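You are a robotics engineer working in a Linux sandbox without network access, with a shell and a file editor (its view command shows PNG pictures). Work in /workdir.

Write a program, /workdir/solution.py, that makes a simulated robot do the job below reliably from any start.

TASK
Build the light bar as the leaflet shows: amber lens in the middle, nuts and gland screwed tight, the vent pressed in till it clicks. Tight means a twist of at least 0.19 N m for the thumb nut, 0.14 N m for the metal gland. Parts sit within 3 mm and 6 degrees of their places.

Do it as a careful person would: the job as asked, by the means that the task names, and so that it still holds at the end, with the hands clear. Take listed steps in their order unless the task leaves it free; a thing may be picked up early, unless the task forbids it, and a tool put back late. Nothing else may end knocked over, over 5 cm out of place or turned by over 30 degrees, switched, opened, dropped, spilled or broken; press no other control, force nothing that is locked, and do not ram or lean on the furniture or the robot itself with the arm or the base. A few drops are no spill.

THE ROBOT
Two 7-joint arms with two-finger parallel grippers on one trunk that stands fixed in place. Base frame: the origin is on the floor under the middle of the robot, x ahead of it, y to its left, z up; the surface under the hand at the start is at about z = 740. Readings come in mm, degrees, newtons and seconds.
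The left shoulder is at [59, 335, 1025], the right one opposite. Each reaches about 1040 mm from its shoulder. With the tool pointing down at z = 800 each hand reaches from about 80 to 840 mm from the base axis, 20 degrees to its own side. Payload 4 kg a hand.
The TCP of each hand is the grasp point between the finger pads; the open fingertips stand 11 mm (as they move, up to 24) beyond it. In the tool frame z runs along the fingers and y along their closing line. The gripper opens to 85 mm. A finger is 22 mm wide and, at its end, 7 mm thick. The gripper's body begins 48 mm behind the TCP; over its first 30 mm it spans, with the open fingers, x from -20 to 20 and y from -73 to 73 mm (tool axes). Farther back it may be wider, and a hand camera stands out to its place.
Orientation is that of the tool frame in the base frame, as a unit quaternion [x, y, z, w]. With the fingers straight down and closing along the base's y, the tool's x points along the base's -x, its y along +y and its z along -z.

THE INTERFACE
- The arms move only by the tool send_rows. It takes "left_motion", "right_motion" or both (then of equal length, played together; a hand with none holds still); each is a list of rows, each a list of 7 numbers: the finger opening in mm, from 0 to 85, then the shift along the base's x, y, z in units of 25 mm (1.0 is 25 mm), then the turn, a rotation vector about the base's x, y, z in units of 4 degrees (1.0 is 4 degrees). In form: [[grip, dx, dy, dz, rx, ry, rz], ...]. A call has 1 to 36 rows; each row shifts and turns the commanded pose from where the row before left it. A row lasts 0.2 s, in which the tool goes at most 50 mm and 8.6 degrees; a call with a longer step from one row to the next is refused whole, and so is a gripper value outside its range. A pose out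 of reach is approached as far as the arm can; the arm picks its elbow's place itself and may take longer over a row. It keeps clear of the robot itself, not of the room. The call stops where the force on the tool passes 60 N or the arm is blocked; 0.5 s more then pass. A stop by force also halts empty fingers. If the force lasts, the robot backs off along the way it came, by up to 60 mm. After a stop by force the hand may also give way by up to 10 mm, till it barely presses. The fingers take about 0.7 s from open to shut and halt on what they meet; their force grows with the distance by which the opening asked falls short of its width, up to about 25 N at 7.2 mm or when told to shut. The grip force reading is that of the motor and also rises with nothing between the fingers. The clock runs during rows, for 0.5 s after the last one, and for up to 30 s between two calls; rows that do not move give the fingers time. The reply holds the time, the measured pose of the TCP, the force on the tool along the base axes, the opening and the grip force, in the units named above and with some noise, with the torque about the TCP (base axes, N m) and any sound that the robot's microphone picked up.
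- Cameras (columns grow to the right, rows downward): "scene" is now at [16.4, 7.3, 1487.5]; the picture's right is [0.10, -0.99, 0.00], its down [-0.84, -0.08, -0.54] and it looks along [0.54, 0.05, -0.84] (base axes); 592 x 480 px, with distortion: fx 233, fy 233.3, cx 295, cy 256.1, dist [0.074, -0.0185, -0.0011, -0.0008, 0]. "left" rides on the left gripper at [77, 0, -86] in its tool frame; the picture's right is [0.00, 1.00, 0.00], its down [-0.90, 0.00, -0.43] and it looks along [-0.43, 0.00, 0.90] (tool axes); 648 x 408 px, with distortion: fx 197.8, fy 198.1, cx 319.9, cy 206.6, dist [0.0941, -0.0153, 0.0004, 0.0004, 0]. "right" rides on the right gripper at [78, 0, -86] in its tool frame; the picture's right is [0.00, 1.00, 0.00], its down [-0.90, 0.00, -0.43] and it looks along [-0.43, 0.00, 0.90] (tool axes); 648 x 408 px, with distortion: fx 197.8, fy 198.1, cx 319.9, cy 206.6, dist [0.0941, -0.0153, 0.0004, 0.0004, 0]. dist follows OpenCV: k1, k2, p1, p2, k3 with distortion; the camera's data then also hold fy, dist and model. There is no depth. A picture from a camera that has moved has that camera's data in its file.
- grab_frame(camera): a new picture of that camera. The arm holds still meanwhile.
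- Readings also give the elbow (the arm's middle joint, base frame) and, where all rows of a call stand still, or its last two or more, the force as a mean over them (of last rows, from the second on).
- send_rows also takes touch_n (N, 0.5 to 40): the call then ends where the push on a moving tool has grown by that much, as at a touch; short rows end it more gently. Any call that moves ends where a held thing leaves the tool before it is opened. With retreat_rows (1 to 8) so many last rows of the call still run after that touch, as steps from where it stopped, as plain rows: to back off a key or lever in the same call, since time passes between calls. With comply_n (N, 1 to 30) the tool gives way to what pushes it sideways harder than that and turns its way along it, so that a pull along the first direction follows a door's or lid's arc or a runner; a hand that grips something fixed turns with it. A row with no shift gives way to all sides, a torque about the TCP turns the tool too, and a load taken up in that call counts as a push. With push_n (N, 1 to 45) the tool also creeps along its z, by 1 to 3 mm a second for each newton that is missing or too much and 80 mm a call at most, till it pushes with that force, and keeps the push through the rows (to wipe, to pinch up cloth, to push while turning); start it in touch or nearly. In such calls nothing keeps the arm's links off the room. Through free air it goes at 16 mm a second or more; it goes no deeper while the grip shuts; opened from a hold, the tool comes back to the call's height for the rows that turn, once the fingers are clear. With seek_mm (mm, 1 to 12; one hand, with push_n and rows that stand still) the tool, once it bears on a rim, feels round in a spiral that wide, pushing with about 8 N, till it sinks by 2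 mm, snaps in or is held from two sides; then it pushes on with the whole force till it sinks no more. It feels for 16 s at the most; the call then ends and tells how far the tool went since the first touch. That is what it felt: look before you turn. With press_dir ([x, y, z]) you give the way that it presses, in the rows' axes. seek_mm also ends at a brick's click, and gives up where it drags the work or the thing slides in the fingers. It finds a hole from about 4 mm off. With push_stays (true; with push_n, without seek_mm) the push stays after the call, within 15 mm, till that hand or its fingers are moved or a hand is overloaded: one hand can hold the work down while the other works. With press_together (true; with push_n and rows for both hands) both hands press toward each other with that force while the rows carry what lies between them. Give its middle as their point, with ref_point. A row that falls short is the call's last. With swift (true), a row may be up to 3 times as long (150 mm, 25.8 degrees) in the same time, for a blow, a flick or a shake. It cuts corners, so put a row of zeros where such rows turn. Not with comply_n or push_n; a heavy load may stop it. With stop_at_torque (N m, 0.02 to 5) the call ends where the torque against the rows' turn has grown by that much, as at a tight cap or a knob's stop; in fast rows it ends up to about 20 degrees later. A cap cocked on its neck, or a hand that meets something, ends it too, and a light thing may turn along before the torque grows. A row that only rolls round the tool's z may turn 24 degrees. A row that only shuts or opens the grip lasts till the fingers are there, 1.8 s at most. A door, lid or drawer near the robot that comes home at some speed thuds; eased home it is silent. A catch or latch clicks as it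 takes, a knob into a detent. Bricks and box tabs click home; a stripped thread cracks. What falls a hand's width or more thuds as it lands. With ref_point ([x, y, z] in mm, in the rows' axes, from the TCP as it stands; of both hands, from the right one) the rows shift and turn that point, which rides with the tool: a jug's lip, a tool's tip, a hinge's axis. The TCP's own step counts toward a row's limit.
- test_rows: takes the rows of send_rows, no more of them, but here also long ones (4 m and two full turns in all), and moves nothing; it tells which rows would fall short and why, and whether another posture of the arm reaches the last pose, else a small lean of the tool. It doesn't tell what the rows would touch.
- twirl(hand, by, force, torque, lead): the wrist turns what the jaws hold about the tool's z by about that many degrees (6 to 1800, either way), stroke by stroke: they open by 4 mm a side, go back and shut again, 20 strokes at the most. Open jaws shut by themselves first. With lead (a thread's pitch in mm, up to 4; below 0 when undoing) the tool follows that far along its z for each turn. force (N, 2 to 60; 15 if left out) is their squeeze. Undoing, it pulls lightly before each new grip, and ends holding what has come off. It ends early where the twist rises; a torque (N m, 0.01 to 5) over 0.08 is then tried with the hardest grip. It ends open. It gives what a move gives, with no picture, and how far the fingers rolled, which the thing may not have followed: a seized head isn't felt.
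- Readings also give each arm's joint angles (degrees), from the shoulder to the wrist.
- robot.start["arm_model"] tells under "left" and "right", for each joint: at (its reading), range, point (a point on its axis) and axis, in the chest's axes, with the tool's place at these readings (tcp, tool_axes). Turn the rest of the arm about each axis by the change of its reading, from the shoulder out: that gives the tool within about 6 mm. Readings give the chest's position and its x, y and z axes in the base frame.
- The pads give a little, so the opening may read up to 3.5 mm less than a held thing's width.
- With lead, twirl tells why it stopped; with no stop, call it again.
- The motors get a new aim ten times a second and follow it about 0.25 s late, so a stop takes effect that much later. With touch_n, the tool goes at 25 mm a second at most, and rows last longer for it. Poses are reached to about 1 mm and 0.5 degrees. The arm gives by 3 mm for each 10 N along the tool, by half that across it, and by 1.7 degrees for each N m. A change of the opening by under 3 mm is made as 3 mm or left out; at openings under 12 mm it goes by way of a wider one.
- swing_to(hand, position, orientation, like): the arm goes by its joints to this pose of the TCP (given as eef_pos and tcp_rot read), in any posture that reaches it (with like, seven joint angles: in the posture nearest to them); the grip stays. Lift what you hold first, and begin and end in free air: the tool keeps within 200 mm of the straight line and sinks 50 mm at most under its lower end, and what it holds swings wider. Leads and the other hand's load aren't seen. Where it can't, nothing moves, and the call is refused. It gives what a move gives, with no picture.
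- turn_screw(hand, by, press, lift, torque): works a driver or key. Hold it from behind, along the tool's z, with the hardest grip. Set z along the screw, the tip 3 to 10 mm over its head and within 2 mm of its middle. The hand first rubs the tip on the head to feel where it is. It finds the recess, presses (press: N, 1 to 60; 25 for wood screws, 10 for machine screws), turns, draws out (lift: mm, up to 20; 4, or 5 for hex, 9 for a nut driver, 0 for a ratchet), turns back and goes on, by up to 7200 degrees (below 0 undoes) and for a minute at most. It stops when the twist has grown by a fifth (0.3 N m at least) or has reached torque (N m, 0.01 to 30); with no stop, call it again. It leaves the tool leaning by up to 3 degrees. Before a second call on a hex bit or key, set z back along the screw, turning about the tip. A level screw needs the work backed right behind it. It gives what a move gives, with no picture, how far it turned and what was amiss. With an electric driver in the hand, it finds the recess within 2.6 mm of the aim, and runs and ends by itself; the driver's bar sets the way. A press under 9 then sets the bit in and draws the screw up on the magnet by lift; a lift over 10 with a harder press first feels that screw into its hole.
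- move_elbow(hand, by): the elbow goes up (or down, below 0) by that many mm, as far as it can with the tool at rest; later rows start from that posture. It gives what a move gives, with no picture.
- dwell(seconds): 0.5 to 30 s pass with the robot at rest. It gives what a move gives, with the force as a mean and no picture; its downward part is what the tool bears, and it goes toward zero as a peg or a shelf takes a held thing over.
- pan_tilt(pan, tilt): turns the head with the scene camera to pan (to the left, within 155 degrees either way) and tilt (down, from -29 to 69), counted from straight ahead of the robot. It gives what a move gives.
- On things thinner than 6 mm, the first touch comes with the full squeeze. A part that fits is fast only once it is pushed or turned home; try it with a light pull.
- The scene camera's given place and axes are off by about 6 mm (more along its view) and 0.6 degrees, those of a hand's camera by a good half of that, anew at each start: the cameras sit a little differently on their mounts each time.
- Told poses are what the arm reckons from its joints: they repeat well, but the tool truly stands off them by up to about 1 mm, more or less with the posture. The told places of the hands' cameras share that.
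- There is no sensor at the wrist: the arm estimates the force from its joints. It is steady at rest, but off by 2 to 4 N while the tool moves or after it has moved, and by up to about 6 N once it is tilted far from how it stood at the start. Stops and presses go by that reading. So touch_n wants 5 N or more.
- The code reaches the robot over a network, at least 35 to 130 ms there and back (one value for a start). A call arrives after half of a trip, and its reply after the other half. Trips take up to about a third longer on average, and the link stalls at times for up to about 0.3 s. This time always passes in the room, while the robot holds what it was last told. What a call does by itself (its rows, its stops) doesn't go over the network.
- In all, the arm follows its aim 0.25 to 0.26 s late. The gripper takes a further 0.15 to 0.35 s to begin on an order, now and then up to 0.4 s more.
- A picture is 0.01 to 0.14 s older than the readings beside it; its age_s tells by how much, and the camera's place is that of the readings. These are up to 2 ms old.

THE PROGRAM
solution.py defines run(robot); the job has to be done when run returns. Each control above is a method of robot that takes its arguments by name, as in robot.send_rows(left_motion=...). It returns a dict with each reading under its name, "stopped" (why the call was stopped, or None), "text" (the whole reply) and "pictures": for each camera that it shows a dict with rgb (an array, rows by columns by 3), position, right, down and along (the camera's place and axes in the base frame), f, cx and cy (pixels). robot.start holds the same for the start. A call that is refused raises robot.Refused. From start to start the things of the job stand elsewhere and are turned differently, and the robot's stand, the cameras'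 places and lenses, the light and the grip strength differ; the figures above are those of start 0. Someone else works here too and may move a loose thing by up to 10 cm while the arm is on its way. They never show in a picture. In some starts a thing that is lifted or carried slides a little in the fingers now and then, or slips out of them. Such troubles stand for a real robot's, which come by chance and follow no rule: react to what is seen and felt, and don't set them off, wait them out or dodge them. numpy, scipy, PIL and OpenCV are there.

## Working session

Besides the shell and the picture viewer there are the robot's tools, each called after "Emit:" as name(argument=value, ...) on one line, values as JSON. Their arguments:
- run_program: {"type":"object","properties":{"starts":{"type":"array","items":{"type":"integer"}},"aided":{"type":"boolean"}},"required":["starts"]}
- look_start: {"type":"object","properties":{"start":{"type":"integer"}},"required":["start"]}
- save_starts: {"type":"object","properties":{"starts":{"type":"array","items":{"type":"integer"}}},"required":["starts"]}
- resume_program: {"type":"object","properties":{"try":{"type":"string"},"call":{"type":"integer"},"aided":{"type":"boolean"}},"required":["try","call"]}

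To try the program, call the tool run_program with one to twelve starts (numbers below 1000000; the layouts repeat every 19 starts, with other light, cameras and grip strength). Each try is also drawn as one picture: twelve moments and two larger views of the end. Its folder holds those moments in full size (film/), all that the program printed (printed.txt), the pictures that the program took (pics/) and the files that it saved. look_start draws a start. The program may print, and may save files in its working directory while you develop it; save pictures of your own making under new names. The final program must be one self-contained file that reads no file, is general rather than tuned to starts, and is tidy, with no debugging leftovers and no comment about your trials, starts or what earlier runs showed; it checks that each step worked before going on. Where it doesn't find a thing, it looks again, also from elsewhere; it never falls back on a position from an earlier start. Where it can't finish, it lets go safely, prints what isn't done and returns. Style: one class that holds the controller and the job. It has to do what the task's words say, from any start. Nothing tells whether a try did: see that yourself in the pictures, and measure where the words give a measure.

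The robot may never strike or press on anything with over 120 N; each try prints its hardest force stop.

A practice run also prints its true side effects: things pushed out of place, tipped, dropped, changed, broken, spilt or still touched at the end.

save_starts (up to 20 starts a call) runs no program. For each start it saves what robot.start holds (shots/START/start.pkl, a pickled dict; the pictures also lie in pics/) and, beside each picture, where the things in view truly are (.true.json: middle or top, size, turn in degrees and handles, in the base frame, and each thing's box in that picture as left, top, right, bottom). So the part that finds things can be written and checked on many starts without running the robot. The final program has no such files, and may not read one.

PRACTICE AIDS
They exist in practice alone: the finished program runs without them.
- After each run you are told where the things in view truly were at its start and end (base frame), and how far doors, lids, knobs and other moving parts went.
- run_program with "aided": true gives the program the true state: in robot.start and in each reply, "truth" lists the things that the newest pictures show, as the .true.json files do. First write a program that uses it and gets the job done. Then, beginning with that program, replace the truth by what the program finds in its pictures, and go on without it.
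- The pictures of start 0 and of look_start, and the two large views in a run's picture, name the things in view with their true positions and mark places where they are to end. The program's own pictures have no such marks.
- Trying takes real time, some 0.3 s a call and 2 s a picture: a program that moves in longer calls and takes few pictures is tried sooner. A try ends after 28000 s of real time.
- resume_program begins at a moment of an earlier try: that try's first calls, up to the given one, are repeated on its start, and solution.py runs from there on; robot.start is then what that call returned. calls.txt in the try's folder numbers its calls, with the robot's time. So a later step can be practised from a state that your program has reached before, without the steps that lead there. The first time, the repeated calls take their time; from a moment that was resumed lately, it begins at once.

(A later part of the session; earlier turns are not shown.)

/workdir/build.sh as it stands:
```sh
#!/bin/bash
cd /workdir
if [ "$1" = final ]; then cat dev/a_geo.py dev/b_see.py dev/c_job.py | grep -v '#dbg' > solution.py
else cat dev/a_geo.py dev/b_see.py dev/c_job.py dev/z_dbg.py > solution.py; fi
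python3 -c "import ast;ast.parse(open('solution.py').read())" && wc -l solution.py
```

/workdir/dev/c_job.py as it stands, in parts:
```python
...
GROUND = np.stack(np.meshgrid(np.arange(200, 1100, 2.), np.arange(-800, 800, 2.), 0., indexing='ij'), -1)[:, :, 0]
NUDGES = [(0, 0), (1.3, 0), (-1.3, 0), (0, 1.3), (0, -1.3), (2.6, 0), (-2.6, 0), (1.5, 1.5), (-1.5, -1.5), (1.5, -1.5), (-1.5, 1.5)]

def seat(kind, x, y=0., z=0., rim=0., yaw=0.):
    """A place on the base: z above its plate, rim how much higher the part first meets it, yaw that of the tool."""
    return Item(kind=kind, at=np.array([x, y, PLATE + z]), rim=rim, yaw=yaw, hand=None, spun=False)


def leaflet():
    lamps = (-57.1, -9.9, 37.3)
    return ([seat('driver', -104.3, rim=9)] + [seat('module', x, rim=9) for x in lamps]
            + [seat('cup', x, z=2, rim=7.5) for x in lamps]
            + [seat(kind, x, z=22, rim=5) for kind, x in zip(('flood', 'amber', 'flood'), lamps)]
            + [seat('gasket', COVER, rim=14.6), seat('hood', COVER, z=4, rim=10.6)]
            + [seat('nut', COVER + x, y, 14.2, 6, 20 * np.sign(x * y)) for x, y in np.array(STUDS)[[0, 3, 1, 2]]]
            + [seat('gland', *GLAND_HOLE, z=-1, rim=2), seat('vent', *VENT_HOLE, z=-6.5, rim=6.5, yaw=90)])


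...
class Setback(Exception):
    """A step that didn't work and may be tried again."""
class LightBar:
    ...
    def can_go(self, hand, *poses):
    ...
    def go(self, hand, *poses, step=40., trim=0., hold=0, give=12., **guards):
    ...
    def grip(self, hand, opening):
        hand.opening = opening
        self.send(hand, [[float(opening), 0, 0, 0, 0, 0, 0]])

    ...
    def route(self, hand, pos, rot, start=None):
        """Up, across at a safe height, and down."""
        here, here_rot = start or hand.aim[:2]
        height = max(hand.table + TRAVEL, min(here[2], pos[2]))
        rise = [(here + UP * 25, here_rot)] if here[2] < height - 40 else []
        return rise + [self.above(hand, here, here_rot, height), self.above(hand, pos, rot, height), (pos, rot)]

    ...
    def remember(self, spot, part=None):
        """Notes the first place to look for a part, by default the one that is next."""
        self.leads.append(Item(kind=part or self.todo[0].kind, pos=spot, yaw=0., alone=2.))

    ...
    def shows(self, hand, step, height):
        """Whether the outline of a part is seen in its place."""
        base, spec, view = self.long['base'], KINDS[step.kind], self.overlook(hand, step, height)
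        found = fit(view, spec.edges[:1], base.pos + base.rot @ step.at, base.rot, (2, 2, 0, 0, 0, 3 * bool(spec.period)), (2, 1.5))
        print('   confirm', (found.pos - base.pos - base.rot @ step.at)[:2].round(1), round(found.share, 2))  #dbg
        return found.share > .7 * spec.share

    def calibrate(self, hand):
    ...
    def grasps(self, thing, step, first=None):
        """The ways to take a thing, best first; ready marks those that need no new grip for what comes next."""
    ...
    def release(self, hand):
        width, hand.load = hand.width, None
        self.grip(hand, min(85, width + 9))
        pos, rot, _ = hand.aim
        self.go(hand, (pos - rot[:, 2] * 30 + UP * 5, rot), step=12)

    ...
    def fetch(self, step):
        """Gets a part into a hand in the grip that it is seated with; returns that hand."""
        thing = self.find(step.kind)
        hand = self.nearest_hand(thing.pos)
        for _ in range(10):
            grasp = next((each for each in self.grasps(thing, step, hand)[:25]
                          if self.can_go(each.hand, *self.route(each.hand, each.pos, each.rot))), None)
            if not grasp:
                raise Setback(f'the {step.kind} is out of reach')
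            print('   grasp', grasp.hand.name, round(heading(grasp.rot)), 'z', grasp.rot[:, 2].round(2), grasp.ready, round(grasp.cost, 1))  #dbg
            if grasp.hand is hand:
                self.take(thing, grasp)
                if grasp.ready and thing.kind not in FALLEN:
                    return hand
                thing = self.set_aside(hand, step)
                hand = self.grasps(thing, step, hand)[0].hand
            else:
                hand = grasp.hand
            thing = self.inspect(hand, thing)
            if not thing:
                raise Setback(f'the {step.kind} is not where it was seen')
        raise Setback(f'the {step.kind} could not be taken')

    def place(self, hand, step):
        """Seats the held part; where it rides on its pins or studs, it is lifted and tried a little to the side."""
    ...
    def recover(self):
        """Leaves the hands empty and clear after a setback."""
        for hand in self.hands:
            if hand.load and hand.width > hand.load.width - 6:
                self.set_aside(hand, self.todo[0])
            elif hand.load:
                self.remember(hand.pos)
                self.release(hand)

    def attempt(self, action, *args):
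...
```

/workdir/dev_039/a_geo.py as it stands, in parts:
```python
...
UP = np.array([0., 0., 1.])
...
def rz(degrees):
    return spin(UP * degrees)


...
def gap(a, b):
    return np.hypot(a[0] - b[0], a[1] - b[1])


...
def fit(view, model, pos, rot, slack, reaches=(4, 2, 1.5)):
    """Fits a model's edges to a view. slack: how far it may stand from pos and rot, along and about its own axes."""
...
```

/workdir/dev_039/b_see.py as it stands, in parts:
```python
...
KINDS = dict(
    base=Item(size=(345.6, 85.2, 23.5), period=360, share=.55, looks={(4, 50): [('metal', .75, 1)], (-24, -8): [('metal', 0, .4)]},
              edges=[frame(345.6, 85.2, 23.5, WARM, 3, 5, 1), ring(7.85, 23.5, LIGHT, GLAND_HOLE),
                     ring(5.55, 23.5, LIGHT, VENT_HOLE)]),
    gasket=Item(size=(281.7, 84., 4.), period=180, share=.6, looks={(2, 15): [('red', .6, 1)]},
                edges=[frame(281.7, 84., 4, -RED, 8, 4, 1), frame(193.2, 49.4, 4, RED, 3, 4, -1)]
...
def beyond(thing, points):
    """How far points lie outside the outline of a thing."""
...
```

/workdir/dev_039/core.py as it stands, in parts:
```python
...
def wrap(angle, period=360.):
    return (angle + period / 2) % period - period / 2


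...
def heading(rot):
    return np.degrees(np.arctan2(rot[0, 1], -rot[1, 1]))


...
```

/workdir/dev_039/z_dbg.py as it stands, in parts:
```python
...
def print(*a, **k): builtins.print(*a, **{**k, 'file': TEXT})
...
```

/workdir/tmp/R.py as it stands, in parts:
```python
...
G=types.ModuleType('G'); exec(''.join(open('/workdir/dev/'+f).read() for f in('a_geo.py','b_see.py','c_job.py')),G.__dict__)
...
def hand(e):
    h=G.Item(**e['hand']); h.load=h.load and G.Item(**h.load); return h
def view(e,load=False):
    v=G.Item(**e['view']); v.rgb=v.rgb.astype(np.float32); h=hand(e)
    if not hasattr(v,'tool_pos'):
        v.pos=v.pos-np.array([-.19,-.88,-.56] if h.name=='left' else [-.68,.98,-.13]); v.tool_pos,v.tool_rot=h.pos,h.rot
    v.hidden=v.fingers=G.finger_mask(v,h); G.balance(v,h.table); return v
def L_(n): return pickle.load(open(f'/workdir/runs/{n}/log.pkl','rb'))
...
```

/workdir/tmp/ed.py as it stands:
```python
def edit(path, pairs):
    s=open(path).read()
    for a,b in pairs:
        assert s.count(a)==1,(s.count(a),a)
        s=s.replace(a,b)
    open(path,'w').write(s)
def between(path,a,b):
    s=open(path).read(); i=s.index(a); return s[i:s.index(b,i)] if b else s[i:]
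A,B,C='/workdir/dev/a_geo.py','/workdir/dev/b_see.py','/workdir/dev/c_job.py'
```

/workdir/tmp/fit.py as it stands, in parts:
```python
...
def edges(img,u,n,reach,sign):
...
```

```bash
cd /workdir && awk '/^STEP hood/{n++} n>=1' runs/039_start1/dev.txt | grep -v twirl | cut -c1-200 | head -120
```

```text
STEP hood [-31.2   0. ] 694
   [95 inspect]   inspect right hood [ 646. -220.  740.] ['hood'] [('hood', 646.0, -219.8, 739.9, 90.6, 0.91)]
   grasp right 91 z [ 0.  0. -1.] True 2.4
   [96 take:hover]   hover [-0.2 -0.4  0. ] 0.0 0.8
   took hood err [ 0.4  0.  -0.7] width 56.2
   [97 take:held]   stop at [ 646.2 -219.8  807.4] 708 42.5
Setback: the right hand was stopped: stopped in row 4 (right hand): the held thing left the tool; the commanded pose is now the measured one
   [98 inspect]   inspect right hood [ 646. -220.  807.] ['hood'] [('hood', 645.8, -219.3, 739.9, 90.5, 0.96)]
   grasp right 91 z [ 0.  0. -1.] True 2.4
   [99 take:hover]   hover [-0.3 -0.6 -0. ] 0.0 0.79
   took hood err [ 0.1 -0.  -0.7] width 56.2
   [100 take:held]   stop at [ 645.9 -219.5  807. ] 727 42.5
Setback: the right hand was stopped: stopped in row 4 (right hand): the held thing left the tool; the commanded pose is now the measured one
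   [101 inspect]   inspect right hood [ 646. -220.  807.] ['hood'] [('hood', 645.1, -220.0, 739.9, 90.6, 0.92)]
   grasp right 91 z [ 0.  0. -1.] True 2.4
   [102 take:hover]   hover [-0.  -0.4 -0. ] -0.0 0.79
   took hood err [ 0.6  0.1 -0.2] width 56.2
   [103 take:held]   [104 locate]   base right [ 514.4 -127.8  740.4] -86.82 0.91 117
   drop 0.0   [105 place] drop 0.0
   seat (0, 0) -0.1 err [-0.1  0.  -0.1] [-0.3 -0.   0.1] 2.5
   [106 shows]   confirm [0.2 0.9] 1.0
STEP nut [93.65 28.  ] 778
   [107 inspect]   inspect right nut [ 395. -470.  740.] ['nut', 'nut', 'nut', 'lying nut', 'lying nut'] [('nut', 393.4, -471.0, 739.9, -0.0, 1.0), ('nut', 442.4, -411.5, 739.9, 0.0, 0.76)]
   grasp right -15 z [ 0.  0. -1.] True 1.5
   [108 take:hover]   hover [-0.3  0.   0. ] -0.0 1.0
   took nut err [0.6 0.  0.2] width 24.8
   [109 take:held]   [110 locate]   base right [ 514.4 -127.   740.7] -86.71 0.96 236
   drop 0.0   [111 place] drop 0.0
   seat (0, 0) -0.7 err [-0.   0.1 -0.7] [-0.3 -0.2  0.1] 7.0
   [112 shows]   confirm [ 0.2 -0.3] 0.62
   [113 locate]   base right [ 515.4 -127.2  740.5] -86.77 0.96 236
STEP nut [-156.05  -28.  ] 964
   [114 inspect]   inspect right nut [ 486. -477.  740.] ['nut', 'nut', 'lying nut', 'lying nut'] [('nut', 486.5, -478.4, 739.9, 0.0, 1.0), ('nut', 442.5, -411.6, 739.9, 0.0, 1.0)]
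   grasp right -15 z [ 0.  0. -1.] True 1.3
   [115 take:hover]   hover [-0.2  0.4 -0. ] 0.0 1.0
   took nut err [-0.4  0.6 -0.3] width 24.1
   [116 take:held]   [117 locate]   base right [ 515.5 -126.4  740.5] -86.77 0.82 174
   drop 0.0   [118 place] drop 0.0
   seat (0, 0) 0.7 err [0.  0.1 0.7] [ 0.2 -0.1  0.2] 3.1
   [119 shows]   confirm [-0.4 -0.4] 0.33
   [120 shows]   confirm [ 1.  -0.6] 0.14
Setback: the nut has not stayed in its place
   [121 inspect]   inspect right nut [ 443. -411.  740.] ['nut', 'nut', 'lying nut', 'lying nut'] [('nut', 442.7, -411.9, 739.9, -0.0, 0.94), ('nut', 382.4, -330.8, 739.9, -0.0, 0.9)]
   grasp right -15 z [ 0.  0. -1.] True 1.3
   [122 take:hover]   hover [-0.2  0.3 -0. ] 0.0 1.0
   took nut err [ 0.3 -0.4 -0.3] width 24.1
   [123 take:held]   [124 locate]   base right [ 514.4 -127.9  740.5] -86.06 0.84 168
   drop 0.0   [125 place] drop 0.0
   seat (0, 0) -0.3 err [-0.1  0.  -0.3] [-0.1 -0.2  0.3] 5.3
   [126 shows]   confirm [0.3 0.2] 0.95
   [127 locate]   base right [ 514.4 -127.6  740.5] -86.26 0.79 164
STEP nut [ 93.65 -28.  ] 1208
   [128 inspect]   inspect right nut [ 384. -329.  740.] ['nut', 'lying nut'] [('nut', 382.8, -330.9, 739.9, 0.0, 0.83)]
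   grasp right 0 z [ 0.  0. -1.] True 2.5
   [129 take:hover]   hover [-0.1  0.1 -0. ] 0.0 1.0
   took nut err [ 0.2  0.  -0.3] width 24.8
   [130 take:held]   [131 locate]   base right [ 514.1 -127.7  740.6] -86.16 0.95 233
   drop 0.0   [132 place] drop 0.0
   seat (0, 0) -0.7 err [-0.3 -0.4 -0.7] [-0.1 -0.4 -0.3] 3.5
   [133 shows]   confirm [-0.1 -0.4] 0.71
   [134 locate]   base right [ 514.1 -127.8  740.6] -86.25 0.93 228
STEP nut [-156.05   28.  ] 1404
   [135 survey]   [136 survey]   [137 survey]   [138 inspect]   inspect left nut [467. 115. 740.] ['lying nut', 'lying nut', 'lying nut', 'lying nut', 'upturned nut', 'upturned nut', 'upturned nut', '
   grasp left -30 z [-0.43  0.25 -0.87] True 9.5
   hover [0. 0. 0.] 0.0 1.0
   took upturned nut err [ 0.1  0.2 -0.4] width 24.5
   [139 take:held]   [140 set_aside]   aside [536. 184. 740.] 270.0 -90
   set down at [-0.1  0.   2.6]
   [141 inspect]   inspect left lying nut [536. 184. 740.] ['lying nut', 'upturned nut'] [('lying nut', 535.8, 184.3, 739.8, 270.0, 0.87)]
   grasp left -90 z [ 0.    0.5  -0.87] True 9.9
   hover [0. 0. 0.] 0.0 0.87
   took lying nut err [ 0.5  0.4 -0.2] width 24.1
   [142 take:held]   stop at [535.5 174.1 794.1] 1490 14.4
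Setback: the left hand was stopped: stopped in row 4 (left hand): the held thing left the tool; the commanded pose is now the measured one
   [143 inspect]   inspect left nut [536. 174. 794.] ['lying nut', 'upturned nut'] [('upturned nut', 535.5, 166.0, 739.8, 0.0, 1.09)]
   grasp left -15 z [-0.48  0.13 -0.87] True 9.1
   hover [0. 0. 0.] 0.0 1.09
   took upturned nut err [ 0.3  0.3 -0.8] width 24.8
   [144 take:held]   [145 set_aside]   aside [632.  88. 740.] 270.0 -90
   set down at [ 0.4 -0.5  0.8]
   [146 inspect]   inspect right lying nut [632.  88. 740.] ['lying nut'] [('lying nut', 629.8, 88.2, 739.9, 270.0, 1.03)]
   no: right [630.  78. 769.] -90 l short: row 5 (row 5: joint 4 at its end (1 is at the shoulder); short by 11.0 mm and 42.0 degrees; another posture of the arm reaches the last pose)
   grasp left -90 z [ 0.    0.5  -0.87] True 13.3
   [147 inspect]   inspect left lying nut [630.  88. 740.] ['lying nut', 'upturned nut'] [('lying nut', 629.5, 87.6, 739.8, 270.0, 0.9)]
   grasp right -90 z [ 0.    0.5  -0.87] True 11.9
   [148 inspect]   inspect right lying nut [630.  88. 740.] ['lying nut'] [('lying nut', 629.3, 88.2, 739.9, 270.0, 1.0)]
   no: right [629.  78. 769.] -90 l short: row 5 (row 5: joint 4 at its end (1 is at the shoulder); short by 10.0 mm and 34.0 degrees; another posture of the arm reaches the last pose)
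   grasp left -90 z [ 0.    0.5  -0.87] True 13.2
   [149 inspect]   inspect left lying nut [629.  88. 740.] ['lying nut'] [('lying nut', 629.2, 87.7, 739.8, 270.0, 0.91)]
   grasp right -90 z [ 0.    0.5  -0.87] True 11.9
   [150 inspect]   inspect right lying nut [629.  88. 740.] ['lying nut'] [('lying nut', 629.8, 88.1, 739.9, 270.0, 1.02)]
   no: right [630.  78. 769.] -90 l short: row 5 (row 5: joint 4 at its end (1 is at the shoulder); short by 11.0 mm and 42.0 degrees; another posture of the arm reaches the last pose)
   grasp left -90 z [ 0.    0.5  -0.87] True 13.3
   [151 inspect]   inspect left lying nut [630.  88. 740.] ['lying nut'] [('lying nut', 629.6, 87.4, 739.8, 270.0, 0.89)]
   grasp right -90 z [ 0.    0.5  -0.87] True 11.9
   [152 inspect]   inspect right lying nut [630.  87. 740.] ['lying nut'] [('lying nut', 629.6, 88.1, 739.9, 270.0, 1.0)]
   no: right [630.  78. 769.] -90 l short: row 5 (row 5: joint 4 at its end (1 is at the shoulder); short by 11.0 mm and 42.0 degrees; another posture of the arm reaches the last pose)
   grasp left -90 z [ 0.    0.5  -0.87] True 13.3
   [153 inspect]   inspect left lying nut [630.  88. 740.] ['lying nut'] [('lying nut', 629.9, 87.4, 739.8, 270.0, 0.9)]
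   grasp right -90 z [ 0.    0.5  -0.87] True 11.9
   [154 inspect]   inspect right lying nut [630.  87. 740.] ['lying nut'] [('lying nut', 629.3, 88.2, 739.9, 270.0, 1.0)]
   no: right [629.  78. 769.] -90 l short: row 5 (row 5: joint 4 at its end (1 is at the shoulder); short by 10.0 mm and 34.0 degrees; another posture of the arm reaches the last pose)
   grasp left -90 z [ 0.    0.5  -0.87] True 13.2
   [155 inspect]   inspect left lying nut [629.  88. 740.] ['lying nut', 'upturned nut'] [('lying nut', 629.9, 87.6, 739.8, 270.0, 0.91)]
Setback: the nut could not be taken
   [156 inspect]   inspect left nut [632.  88. 740.] ['lying nut'] [('lying nut', 628.8, 87.5, 739.8, 270.0, 1.09)]
   grasp right -90 z [ 0.    0.5  -0.87] True 11.9
   [157 inspect]   inspect right lying nut [629.  87. 740.] ['lying nut'] [('lying nut', 629.8, 88.3, 739.9, 270.0, 0.85)]
   grasp right -90 z [ 0.    0.5  -0.87] True 10.9
   hover [0. 0. 0.] 0.0 0.85
   took lying nut err [-0.1  0.1  0.2] width 24.1
   [158 take:held]   [159 set_aside]   aside [536. 160. 740.] 120.0 120
   set down at [ 0.6  0.4 -0.3]
   [160 inspect]   inspect right nut [536. 160. 740.] ['nut', 'lying nut'] [('nut', 536.5, 160.4, 739.9, -0.0, 1.0)]
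   grasp right 75 z [ 0.  0. -1.] True 2.1
   [161 take:hover]   hover [0.1 0.  0. ] -0.0 1.0
   took nut err [-0.3 -0.2 -0.8] width 24.8
   [162 take:held]   [163 locate]   base right [ 513.7 -127.7  740.4] -86.46 0.77 162
   drop 0.0   [164 place] drop 0.0
   seat (0, 0) -0.2 err [-0.1  0.2 -0.2] [-0.1 -0.1 -0.2] 4.6
```

```bash
cd /workdir && cat tmp/show.py tmp/crop.py; cd tmp && python3 - <<'E'
from R import *
L=L_('039_start1')
for i in range(109,128):
    e=L[i]; t=[ (x['name'],x['centre'],x.get('yaw',x.get('turn')),x['tilt']) for x in e['truth'] or [] if 'base' in x['name'] or 'nut' in x['name']]
    print(i,e['tag'],round(e['clock']),t)
E
```

```text
import pickle,sys,numpy as np,cv2
L=pickle.load(open(sys.argv[1]+'/log.pkl','rb'))
I=[int(a) for a in sys.argv[2:]] or range(len(L))
ims=[]
for i in I:
    im=np.ascontiguousarray(L[i]['view']['rgb'][::-1,::-1,::-1]).astype(np.uint8); cv2.putText(im,f"{i} {L[i]['tag']}",(5,20),0,.6,(0,255,0),2); ims.append(im)
n=3 if len(ims)>4 or len(ims)==3 else min(2,len(ims))
while len(ims)%n: ims.append(0*ims[0])
cv2.imwrite('/workdir/tmp/a.png',np.vstack([np.hstack(ims[j:j+n]) for j in range(0,len(ims),n)]))
import sys,pickle,numpy as np,cv2
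# usage: crop.py RUN_DIR half idx...   centre crops, zoomed
L=pickle.load(open(sys.argv[1]+'/log.pkl','rb')); h=int(sys.argv[2])
ims=[]
for i in map(int,sys.argv[3:]):
    im=np.ascontiguousarray(L[i]['view']['rgb'][::-1,::-1,::-1]).astype(np.uint8)
    H,W=im.shape[:2]; c=im[max(0,H//2-h):H//2+h,max(0,W//2-h):W//2+h]
    c=cv2.resize(c,(480,480),interpolation=cv2.INTER_CUBIC); cv2.putText(c,f"{i} {L[i]['tag']}",(5,20),0,.6,(0,255,0),2); ims.append(c)
n=min(3,len(ims))
while len(ims)%n: ims.append(0*ims[0])
cv2.imwrite('/workdir/tmp/'+(sys.argv[0] and 'a')+'.png',np.vstack([np.hstack(ims[j:j+n]) for j in range(0,len(ims),n)]))
109 take:held 790 [('finned lamp base', [514.0, -127.0, 759.0], -87.0, 0), ('thumb nut', [382.0, -331.0, 749.0], -141.0, 0), ('thumb nut', [486.0, -478.0, 749.0], 0.0, 0), ('thumb nut', [393.0, -471.0, 750.0], 167.0, 0)]
110 locate 795 [('finned lamp base', [514.0, -127.0, 759.0], -87.0, 0), ('thumb nut', [382.0, -331.0, 749.0], -141.0, 0), ('thumb nut', [486.0, -478.0, 749.0], 0.0, 0), ('thumb nut', [440.0, -194.0, 867.0], -178.0, 0)]
111 place 798 [('finned lamp base', [514.0, -127.0, 759.0], -87.0, 0), ('thumb nut', [382.0, -331.0, 749.0], -141.0, 0), ('thumb nut', [486.0, -478.0, 749.0], 0.0, 0), ('thumb nut', [548.0, -220.0, 809.0], 115.0, 0)]
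112 shows 820 [('finned lamp base', [514.0, -127.0, 759.0], -87.0, 0), ('thumb nut', [382.0, -331.0, 749.0], -141.0, 0), ('thumb nut', [486.0, -478.0, 749.0], 0.0, 0), ('thumb nut', [548.0, -220.0, 787.0], 114.0, 0)]
113 locate 911 [('finned lamp base', [514.0, -127.0, 759.0], -87.0, 0), ('thumb nut', [382.0, -331.0, 749.0], -141.0, 0), ('thumb nut', [486.0, -478.0, 749.0], 0.0, 0), ('thumb nut', [548.0, -220.0, 783.0], -59.0, 0)]
114 inspect 968 [('finned lamp base', [514.0, -127.0, 759.0], -87.0, 0), ('thumb nut', [382.0, -331.0, 749.0], -141.0, 0), ('thumb nut', [486.0, -478.0, 749.0], 0.0, 0), ('thumb nut', [547.0, -220.0, 782.0], 129.0, 0)]
115 take:hover 971 [('finned lamp base', [514.0, -127.0, 759.0], -87.0, 0), ('thumb nut', [382.0, -331.0, 749.0], -141.0, 0), ('thumb nut', [486.0, -478.0, 749.0], 0.0, 0), ('thumb nut', [547.0, -220.0, 782.0], 129.0, 0)]
116 take:held 976 [('finned lamp base', [514.0, -127.0, 759.0], -87.0, 0), ('thumb nut', [382.0, -331.0, 749.0], -141.0, 0), ('thumb nut', [486.0, -479.0, 750.0], 0.0, 0), ('thumb nut', [547.0, -220.0, 782.0], 129.0, 0)]
117 locate 982 [('finned lamp base', [514.0, -127.0, 759.0], -87.0, 0), ('thumb nut', [382.0, -331.0, 749.0], -141.0, 0), ('thumb nut', [433.0, -19.0, 866.0], 15.0, 0), ('thumb nut', [547.0, -220.0, 782.0], 129.0, 0)]
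118 place 987 [('finned lamp base', [514.0, -127.0, 759.0], -87.0, 0), ('thumb nut', [382.0, -331.0, 749.0], -141.0, 0), ('thumb nut', [478.0, 26.0, 807.0], 128.0, 0), ('thumb nut', [547.0, -220.0, 782.0], 129.0, 0)]
119 shows 1006 [('finned lamp base', [513.0, -129.0, 759.0], -86.0, 0), ('thumb nut', [382.0, -331.0, 749.0], -141.0, 0), ('thumb nut', [468.0, 113.0, 749.0], -137.0, 180), ('thumb nut', [547.0, -221.0, 782.0], 130.0, 0)]
120 shows 1008 [('finned lamp base', [513.0, -129.0, 759.0], -86.0, 0), ('thumb nut', [382.0, -331.0, 749.0], -141.0, 0), ('thumb nut', [468.0, 113.0, 749.0], -137.0, 180), ('thumb nut', [547.0, -221.0, 782.0], 130.0, 0)]
121 inspect 1012 [('finned lamp base', [513.0, -129.0, 759.0], -86.0, 0), ('thumb nut', [382.0, -331.0, 749.0], -141.0, 0), ('thumb nut', [468.0, 113.0, 749.0], -137.0, 180), ('thumb nut', [547.0, -221.0, 782.0], 130.0, 0)]
122 take:hover 1017 [('finned lamp base', [513.0, -129.0, 759.0], -86.0, 0), ('thumb nut', [382.0, -331.0, 749.0], -141.0, 0), ('thumb nut', [468.0, 113.0, 749.0], -137.0, 180), ('thumb nut', [547.0, -221.0, 782.0], 130.0, 0)]
123 take:held 1021 [('finned lamp base', [513.0, -129.0, 759.0], -86.0, 0), ('thumb nut', [382.0, -331.0, 749.0], -141.0, 0), ('thumb nut', [468.0, 113.0, 749.0], -137.0, 180), ('thumb nut', [547.0, -221.0, 782.0], 130.0, 0)]
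124 locate 1027 [('finned lamp base', [513.0, -129.0, 759.0], -86.0, 0), ('thumb nut', [382.0, -331.0, 749.0], -141.0, 0), ('thumb nut', [468.0, 113.0, 749.0], -137.0, 180), ('thumb nut', [547.0, -221.0, 782.0], 130.0, 0)]
125 place 1032 [('finned lamp base', [513.0, -129.0, 759.0], -86.0, 0), ('thumb nut', [382.0, -331.0, 749.0], -141.0, 0), ('thumb nut', [468.0, 113.0, 749.0], -137.0, 180), ('thumb nut', [547.0, -221.0, 782.0], 130.0, 0)]
126 shows 1054 [('finned lamp base', [513.0, -128.0, 759.0], -86.0, 0), ('thumb nut', [382.0, -331.0, 749.0], -141.0, 0), ('thumb nut', [468.0, 113.0, 749.0], -137.0, 180), ('thumb nut', [547.0, -220.0, 782.0], 129.0, 0)]
127 locate 1152 [('finned lamp base', [513.0, -128.0, 759.0], -86.0, 0), ('thumb nut', [382.0, -331.0, 749.0], -141.0, 0), ('thumb nut', [468.0, 113.0, 749.0], -137.0, 180), ('thumb nut', [547.0, -220.0, 782.0], 130.0, 0)]
```

```bash
cd /workdir && ls runs/039_start1 | head -20; awk '$0 ~ /98[5-9]|99[0-9]|100[0-7]/' runs/039_start1/calls.txt | awk '{print}' | cut -c1-220 | sed -n 1,5p; grep -n -E ' (98[5-9]|99[0-9]|100[0-7])\.[0-9] ?s' runs/039_start1/calls.txt | cut -c1-200 | head -30; python3 tmp/crop.py runs/039_start1 150 117 118 119
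```

```text
calls.txt
dev.txt
film
film.png
log.pkl
pics
printed.txt
solution.py
615 986.8 s send_rows
616 986.9 s grab_frame
617 988.4 s send_rows
618 989.7 s send_rows
619 990.9 s send_rows
615:615 986.8 s send_rows
616:616 986.9 s grab_frame
617:617 988.4 s send_rows
618:618 989.7 s send_rows
619:619 990.9 s send_rows
620:620 992.1 s send_rows
621:621 993.3 s send_rows
622:622 994.6 s send_rows
623:623 995.8 s send_rows
624:624 997.0 s send_rows
625:625 998.3 s send_rows
626:626 999.9 s send_rows
627:627 1001.1 s send_rows
628:628 1001.3 s test_rows
629:629 1005.7 s send_rows
630:630 1005.8 s grab_frame
631:631 1006.1 s test_rows
632:632 1007.8 s send_rows
633:633 1007.9 s grab_frame
```

View /workdir/tmp/a.png

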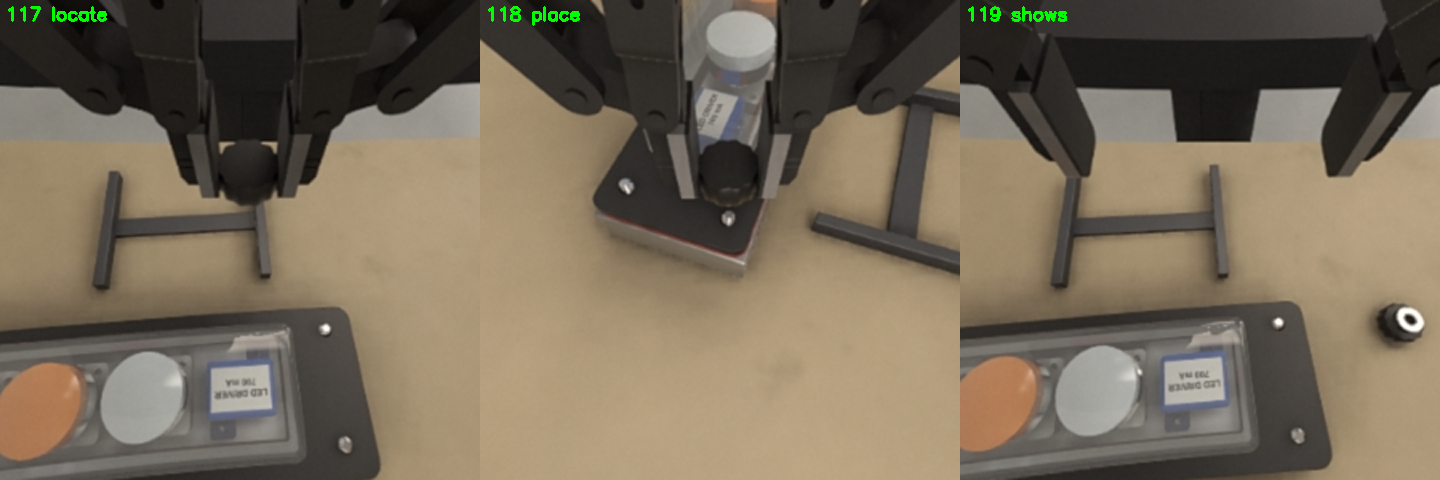

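```bash
cd /workdir/tmp && python3 - <<'E'
import glob,re,numpy as np,os
from R import G
rows=[]
for f in sorted(glob.glob('/workdir/runs/0[23][0-9]_start*/dev.txt')):
    run=f.split('/')[-2]
    if run[:3] in('037','038'): continue
    k=None;base=None;stop=None;took=None;nst=0
    for l in open(f):
        if l.startswith('STEP'): k=l.split()[1]; nst+=1
        m=re.search(r'base (left|right) \[(.*?)\] (\S+)',l)
        if m: base=(np.array(m[2].split(),float),float(m[3]))
        m=re.search(r"inspect \w+ base .*?\[\('base', ([-\d.]+), ([-\d.]+), ([-\d.]+), ([-\d.]+)",l)
        if m: base=(np.array([float(m[i]) for i in (1,2,3)]),float(m[4]))
        m=re.search(r'stop at \[(.*?)\] (\d+)',l)
        if m: stop=np.array(m[1].split(),float); t=int(m[2])
        m=re.search(r'stopped in row (\d+).*held thing left',l)
        if m and base:
            loc=(stop-base[0])@G.rz(base[1])
            print(run,k,'row',m[1],'t',t,'z',round(stop[2]-740),'base-frame',loc[:2].round())
E
```

```text
Traceback (most recent call last):
  File "<stdin>", line 18, in <module>
TypeError: unsupported operand type(s) for -: 'NoneType' and 'float'
```

```bash
cd /workdir/tmp && python3 - <<'E'
import glob,re,numpy as np,os
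from R import G
n=0
for f in sorted(glob.glob('/workdir/runs/0[23][0-9]_start*/dev.txt')):
    run=f.split('/')[-2]
    if run[:3] in('037','038'): continue
    k=None;base=None;stop=None;took=None;nst=0;tk=0;out=[]
    for l in open(f):
        if l.startswith('STEP'): k=l.split()[1]; nst+=1
        if 'took' in l: tk+=1
        m=re.search(r'base (left|right) \[(.*?)\] (\S+)',l)
        if m: base=(np.array(m[2].split(),float),float(m[3]))
        m=re.search(r"inspect \w+ base .*?\[\('base', ([-\d.]+), ([-\d.]+), ([-\d.]+), ([-\d.]+)",l)
        if m: base=(np.array([float(m[i]) for i in (1,2,3)]),float(m[4]))
        m=re.search(r'stop at \[(.*?)\] (\d+)',l)
        if m: stop=np.array(m[1].split(),float); t=int(m[2])
        m=re.search(r'stopped in row (\d+).*held thing left',l)
        if m and base and stop is not None:
            loc=(stop-base[0])@G.rz(base[1])
            out.append(f"{k} r{m[1]} take#{tk} z{round(stop[2]-740)} {loc[:2].round()}")
    if tk>8: n+=1
    if out: print(run,tk,' | '.join(out))
print(n)
E
```

```text
036_start1 22 module r5 take#5 z134 [-309.  -85.] | gland r4 take#20 z63 [-222. -110.]
036_start17 7 cup r9 take#7 z136 [-353.  -20.]
039_start1 28 hood r4 take#13 z67 [100. 127.] | hood r4 take#14 z67 [ 99. 126.] | nut r4 take#21 z54 [-300.   41.]
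039_start10 24 gland r12 take#21 z148 [ 487. -137.]
039_start17 21 gland r12 take#19 z148 [ 304. -113.]
039_start2 10 module r1 take#3 z66 [-10.  -1.] | module r11 take#9 z142 [-173.  -63.]
039_start8 23 driver r4 take#1 z57 [-539. -101.] | driver r8 take#2 z138 [-382.  -97.] | gland r16 take#20 z131 [495.  41.]
25
```

```bash
cd /workdir/tmp && cat > bias.py <<'E'
from R import *
import collections,os
names=dict(driver='driver',module='module',cup='cup',flood='flood',amber='amber',nut='nut',gland='gland',vent='vent',hood='hood',gasket='gasket')
D=collections.defaultdict(list)
for d in sorted(sum((glob.glob(f'/workdir/runs/{r}_start*') for r in sys.argv[1:]),[])):
    L=L_(os.path.basename(d))
    for i,e in enumerate(L[:-1]):
        if e['tag']!='place' or L[i+1]['tag']!='shows' or not e['truth']: continue
        h=hand(e); k=e['kind']
        def near(e,p):
            c=[np.array(t['centre'],float) for t in e['truth'] if names[k] in t['name'] and 'centre' in t]
            c=[x for x in c if G.gap(x,p)<6]
            return c[0] if c else None
        a=near(e,h.pos); b=near(L[i+1],h.pos)
        if a is None or b is None: continue
        # tool pose aimed at during the hover
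        aim=h.aim[0]
        err=(a-h.pos)-(b-aim)
        loc=(err*G.FLAT)@h.rot
        bas=(err*G.FLAT)@G.rz(e['base'][1])
        D[k,h.name].append([*loc[:2],*err[:2], round(G.wrap(G.heading(h.rot)-e['base'][1])/90)])
for k,v in sorted(D.items()):
    v=np.array(v); print(k,len(v),'tool',v[:,:2].mean(0),v[:,:2].std(0),'world',v[:,2:4].mean(0),v[:,2:4].std(0),collections.Counter(v[:,4]))
E
python3 bias.py 036 039
```

```text
('amber', 'left') 11 tool [-0.24  0.47] [0.36 0.26] world [-0.49  0.23] [0.26 0.35] Counter({0.0: 11})
('cup', 'left') 32 tool [ 0.32 -0.03] [0.63 0.49] world [ 0.04 -0.32] [0.48 0.64] Counter({0.0: 32})
('cup', 'right') 1 tool [-0.43 -0.53] [0. 0.] world [-0.52 -0.43] [0. 0.] Counter({2.0: 1})
('driver', 'left') 12 tool [-0.33  0.01] [0.53 0.37] world [-0.03  0.33] [0.38 0.53] Counter({0.0: 12})
('flood', 'left') 21 tool [-0.24  0.1 ] [0.62 0.55] world [-0.11  0.23] [0.55 0.62] Counter({0.0: 21})
('flood', 'right') 1 tool [-0.6  -1.01] [0. 0.] world [-0.96 -0.67] [0. 0.] Counter({-2.0: 1})
('gasket', 'left') 3 tool [ 0.27 -0.05] [0.19 0.22] world [ 0.06 -0.27] [0.21 0.19] Counter({0.0: 3})
('gasket', 'right') 8 tool [-0.2 -0.3] [0.43 0.49] world [-0.3 -0.2] [0.48 0.43] Counter({2.0: 8})
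('hood', 'left') 6 tool [-0.18  0.1 ] [0.53 0.45] world [-0.1   0.17] [0.45 0.54] Counter({0.0: 6})
('hood', 'right') 5 tool [-0.28 -0.28] [0.4  0.18] world [-0.28 -0.29] [0.17 0.39] Counter({2.0: 3, -2.0: 2})
('module', 'left') 31 tool [0.38 0.09] [0.52 0.44] world [-0.08 -0.38] [0.44 0.52] Counter({0.0: 31})
('module', 'right') 3 tool [-0.28 -0.18] [0.04 0.24] world [-0.15 -0.29] [0.25 0.02] Counter({2.0: 2, -2.0: 1})
('nut', 'left') 8 tool [-0.27 -0.02] [0.53 0.55] world [-0.34 -0.13] [0.53 0.49] Counter({0.0: 5, 2.0: 3})
('nut', 'right') 26 tool [0.02 0.18] [0.49 0.43] world [0.07 0.11] [0.42 0.51] Counter({2.0: 12, -2.0: 9, 0.0: 5})
```

```bash
cd /workdir/tmp && cat > seats.py <<'E'
from R import *
import collections,os
D=collections.defaultdict(list); B=collections.defaultdict(list)
for d in sorted(sum((glob.glob(f'/workdir/runs/{r}_start*') for r in sys.argv[1:]),[])):
    L=L_(os.path.basename(d)); seen=set()
    for e in L:
        T=e['truth'] or []
        b=[t for t in T if 'base' in t['name']]
        if not b or not e['base']: continue
        b=b[0]; yaw=e['base'][1]; c=np.array(b['centre'],float)
        if e['tag']=='locate': pass
        if e['tag']=='place': B[e['cam'],e['kind'] in('hood','nut','gland','vent')].append([*((e['base'][0]-c)@G.rz(yaw))[:2]])
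        if e['tag']!='shows': continue
        for t in T:
            if t is b or 'centre' not in t or t['centre'][2]<762: continue
            p=(np.array(t['centre'],float)-c)@G.rz(yaw)
            if abs(p[1])>40 or abs(p[0])>180: continue
            D[t['name'],round(p[0]/47.2+.21),round(p[1]/20)].append(p[:2])
for k,v in sorted(D.items()):
    if len(v)>10: v=np.array(v); print(k,len(v),v.mean(0),v.std(0))
for k,v in B.items(): v=np.array(v); print(k,len(v),v.mean(0),v.std(0))
E
python3 seats.py 033 034 035 036 039
```

```text
('amber lens', 0, 0) 112 [-9.55  0.37] [0.64 0.51]
('flood lens', -1, 0) 123 [-56.7   0.3] [0.65 0.75]
('flood lens', 1, 0) 101 [37.48  0.19] [0.61 0.56]
('lamp gasket', 0, 0) 90 [-31.1    0.09] [0.65 0.46]
('lamp hood', 0, 0) 79 [-31.11   0.16] [0.47 0.51]
('led module', -1, 0) 190 [-56.86   0.13] [0.41 0.5 ]
('led module', 0, 0) 178 [-9.76  0.07] [0.44 0.45]
('led module', 1, 0) 167 [37.14  0.06] [0.51 0.37]
('potted driver', -2, 0) 202 [-103.93    0.05] [0.36 0.51]
('reflector cup', -1, 0) 156 [-56.81   0.19] [0.56 0.67]
('reflector cup', 0, 0) 145 [-9.63  0.19] [0.57 0.53]
('reflector cup', 1, 0) 134 [37.22  0.15] [0.57 0.46]
('thumb nut', -3, -1) 37 [-155.99  -27.99] [0.41 0.44]
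('thumb nut', -3, 1) 24 [-156.1    27.93] [0.36 0.54]
('thumb nut', 2, -1) 40 [ 93.84 -27.96] [0.45 0.42]
('thumb nut', 2, 1) 52 [94.01 28.1 ] [0.41 0.48]
('left', False) 384 [ 0.55 -0.05] [0.6  0.46]
('right', False) 67 [ 0.22 -0.19] [0.59 0.64]
('right', True) 173 [0.4 0.2] [0.64 0.8 ]
('left', True) 55 [ 0.67 -0.  ] [0.71 0.57]
```

```bash
cd /workdir/tmp && sed -i "s/ or L\[i+1\]\['tag'\]!='shows'/ or L[i+1]['tag']=='place'/; s/D\[k,h.name\].append(\[\*loc\[:2\],\*err\[:2\]/D[k,round(e['step'][0]),round(e['step'][1])].append([*loc[:2],*bas[:2]/; s/'world'/'base'/" bias.py && python3 bias.py 033 034 035 036 039 | cut -c1-110; grep -h -B1 -A3 'seat (1.3' ../runs/03[3-9]_start*/dev.txt | grep -E 'seat' | awk '{print $2,$3,($4<3.5?"IN":"")}' | grep IN | sort | uniq -c
```

```text
('amber', -10, 0) 17 tool [-0.23  0.32] [0.32 0.33] base [-0.23 -0.32] [0.32 0.33] Counter({0.0: 17})
('cup', -57, 0) 17 tool [0.14 0.04] [0.52 0.58] base [ 0.15 -0.04] [0.53 0.58] Counter({0.0: 17})
('cup', -10, 0) 17 tool [0.14 0.04] [0.44 0.39] base [ 0.14 -0.04] [0.45 0.39] Counter({0.0: 17})
('cup', 37, 0) 17 tool [ 0.34 -0.13] [0.69 0.31] base [0.39 0.07] [0.66 0.33] Counter({0.0: 16, 2.0: 1})
('driver', -104, 0) 18 tool [-0.24  0.09] [0.52 0.34] base [-0.25 -0.09] [0.52 0.34] Counter({0.0: 18})
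('flood', -57, 0) 17 tool [-0.27  0.16] [0.63 0.67] base [-0.27 -0.16] [0.63 0.67] Counter({0.0: 17})
('flood', 37, 0) 17 tool [-0.14  0.27] [0.64 0.63] base [ 0.1  -0.42] [0.65 0.54] Counter({0.0: 15, -2.0: 2})
('gasket', -31, 0) 16 tool [ 0.08 -0.21] [0.44 0.55] base [ 0.08 -0.18] [0.43 0.57] Counter({2.0: 12, 0.0: 4})
('hood', -31, 0) 15 tool [-0.24 -0.15] [0.44 0.52] base [-0.01 -0.27] [0.51 0.46] Counter({0.0: 8, 2.0: 5, -2.
('module', -57, 0) 18 tool [0.21 0.23] [0.57 0.38] base [ 0.21 -0.22] [0.57 0.38] Counter({0.0: 18})
('module', -10, 0) 24 tool [0.08 0.09] [0.51 0.53] base [ 0.14 -0.14] [0.5  0.52] Counter({0.0: 21, 2.0: 2, -2
('module', 37, 0) 17 tool [ 0.52 -0.03] [0.42 0.35] base [ 0.55 -0.01] [0.37 0.35] Counter({0.0: 16, 2.0: 1})
('nut', -156, -28) 12 tool [-0.2  -0.02] [0.52 0.48] base [0.19 0.19] [0.56 0.4 ] Counter({-2.0: 8, 0.0: 4})
('nut', -156, 28) 10 tool [-0.22 -0.08] [0.41 0.52] base [ 0.1  -0.31] [0.38 0.49] Counter({2.0: 7, 0.0: 3})
('nut', 94, -28) 12 tool [0.16 0.21] [0.51 0.44] base [-0.08  0.25] [0.55 0.38] Counter({2.0: 12})
('nut', 94, 28) 12 tool [-0.28  0.19] [0.59 0.36] base [-0.06 -0.09] [0.65 0.4 ] Counter({-2.0: 6, 0.0: 6})
      9 (-1.3, 0) IN
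      1 (0, 0) IN
      2 (1.3, 0) IN
```

```bash
cd /workdir/tmp && cat > fp.py <<'E'
from R import *
import collections,os
D=collections.defaultdict(list)
for d in sorted(sum((glob.glob(f'/workdir/runs/{r}_start*') for r in sys.argv[1:]),[])):
    L=L_(os.path.basename(d))
    for i,e in enumerate(L[:-1]):
        if e['tag']=='locate' and e['hand']['load'] and L[i+1]['tag']=='place' and d[-8:]!='9_start2':
            v=view(e); pos,yaw=L[i+1]['base']; spec=G.KINDS[e['kind']]; R=G.rz(yaw)
            f=G.fit(v,spec.edges[:1],pos+R@e['step'],R,(2,2,0,0,0,3*bool(spec.period)),(2,1.5))
            D[e['kind']].append(f.share)
for k,v in D.items(): print(k,len(v),np.percentile(v,[50,90,100]),'thr',round(.7*G.KINDS[k].share,2))
E
python3 fp.py 039; grep -h -E 'STEP|confirm' ../runs/039_start*/dev.txt | awk '/STEP/{k=$2} /confirm/{a[k]=a[k]" "$NF} END{for(k in a) if (k~/nut|gland|vent|cup/) print k,a[k]}'
```

```text
driver 11 [0.   0.05 0.07] thr 0.49
module 33 [0.   0.06 0.18] thr 0.49
cup 33 [0.12 0.21 0.27] thr 0.29
flood 22 [0.3 0.4 0.4] thr 0.49
amber 11 [0.07 0.09 0.11] thr 0.49
gasket 11 [0.   0.01 0.01] thr 0.42
hood 11 [0.43 0.48 0.5 ] thr 0.42
nut 45 [0.42 0.5  0.54] thr 0.43
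gland 11 [0.2 0.3 0.3] thr 0.49
vent 11 [0. 0. 0.] thr 0.56
gland  1.0 1.0 1.0 1.0 1.0 1.0 1.0 1.0 1.0 1.0 1.0
nut  0.62 0.33 0.14 0.95 0.71 0.81 0.58 0.86 0.62 0.82 0.74 0.91 0.74 0.73 0.58 0.91 0.74 0.77 0.65 0.91 0.83 0.77 0.67 0.95 0.67 0.71 0.57 0.91 0.75 0.77 0.62 0.95 0.71 0.55 0.75 0.95 0.79 0.82 0.67 0.91 0.71 0.86 0.65 0.91 0.74 0.77
cup  0.45 0.43 0.45 0.51 0.39 0.39 0.39 0.41 0.47 0.47 0.49 0.51 0.53 0.37 0.51 0.51 0.45 0.51 0.57 0.59 0.47 0.55 0.57 0.53 0.55 0.55 0.55 0.57 0.49 0.55 0.55 0.59 0.47
vent  1.0 1.0 1.0 1.0 1.0 1.0 1.0 1.0 1.0 1.0 1.0
```

```bash
cd /workdir/tmp && python3 - <<'E'
from ed import *
edit(C,[
("lamps = (-57.1, -9.9, 37.3)","lamps = (-57.2, -10.2, 36.8)"),
("seat('driver', -104.3, rim=9)","seat('driver', -104.1, rim=9)"),
("NUDGES = [(0, 0), (1.3, 0), (-1.3, 0), (0, 1.3), (0, -1.3), (2.6, 0), (-2.6, 0), (1.5, 1.5), (-1.5, -1.5), (1.5, -1.5), (-1.5, 1.5)]",
 "NUDGES = [(0, 0), (-1.3, 0), (1.3, 0), (0, 1.3), (0, -1.3), (-2.6, 0), (2.6, 0), *itertools.product((-1.5, 1.5), repeat=2)]"),
("        return found.share > .7 * spec.share\n","        return found.share > (.3 if step.kind in ('cup', 'nut') else .6)\n"),
('''            grasp = next((each for each in self.grasps(thing, step, hand)[:25]
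                          if self.can_go(each.hand, *self.route(each.hand, each.pos, each.rot))), None)
            if not grasp:
                raise Setback(f'the {step.kind} is out of reach')
''','''            for grasp in self.grasps(thing, step, hand)[:25]:
                if self.can_go(grasp.hand, *self.route(grasp.hand, grasp.pos, grasp.rot)):
                    break
                self.failed_grasps.append(grasp)
            else:
                raise Setback(f'the {step.kind} is out of reach')
'''),
('''        """Leaves the hands empty and clear after a setback."""
''','''        """Leaves the hands empty and clear after a setback; a part that slipped out may have dropped into its place."""
'''),
('''                self.remember(hand.pos)
                self.release(hand)
''','''                spot = hand.pos
                self.remember(spot)
                self.release(hand)
                if beyond(self.long['base'], spot) < 0 and self.shows(hand, self.todo[0], 235):
                    self.todo[0].hand = hand
'''),
])
E
cd /workdir && ./build.sh && grep -n "grab_frame\|send_rows" runs/039_start2/calls.txt | awk '$2>312 && $2<322'
```

```text
1167 solution.py
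187:187 312.6 s send_rows
188:188 313.9 s send_rows
189:189 315.1 s send_rows
190:190 316.4 s send_rows
191:191 317.6 s send_rows
192:192 318.6 s send_rows
193:193 319.8 s send_rows
194:194 321.0 s send_rows
```

```bash
cd /workdir && cat > dev/z_seat.py <<'E'

_sink = LightBar.sink
def sink(self, hand, pos, rot, rim):
    step = self.todo[0]
    if sys._getframe(1).f_code.co_name == 'place' and not getattr(step, 'dropped', 0):
        step.dropped = 1
        self.go(hand, (pos + UP * (rim + 9), rot), trim=1, hold=2)
        w = hand.opening
        self.grip(hand, min(85, hand.width + 9)); hand.width = 0
        raise Setback('LET GO')
    return _sink(self, hand, pos, rot, rim)
LightBar.sink = sink
_release = LightBar.release
def release(self, hand):
    if hand.width == 0: hand.width = hand.opening - 9
    _release(self, hand)
LightBar.release = release
E
cat dev/a_geo.py dev/b_see.py dev/c_job.py dev/z_dbg.py dev/z_seat.py > solution.py
```

```text
(no output)
```

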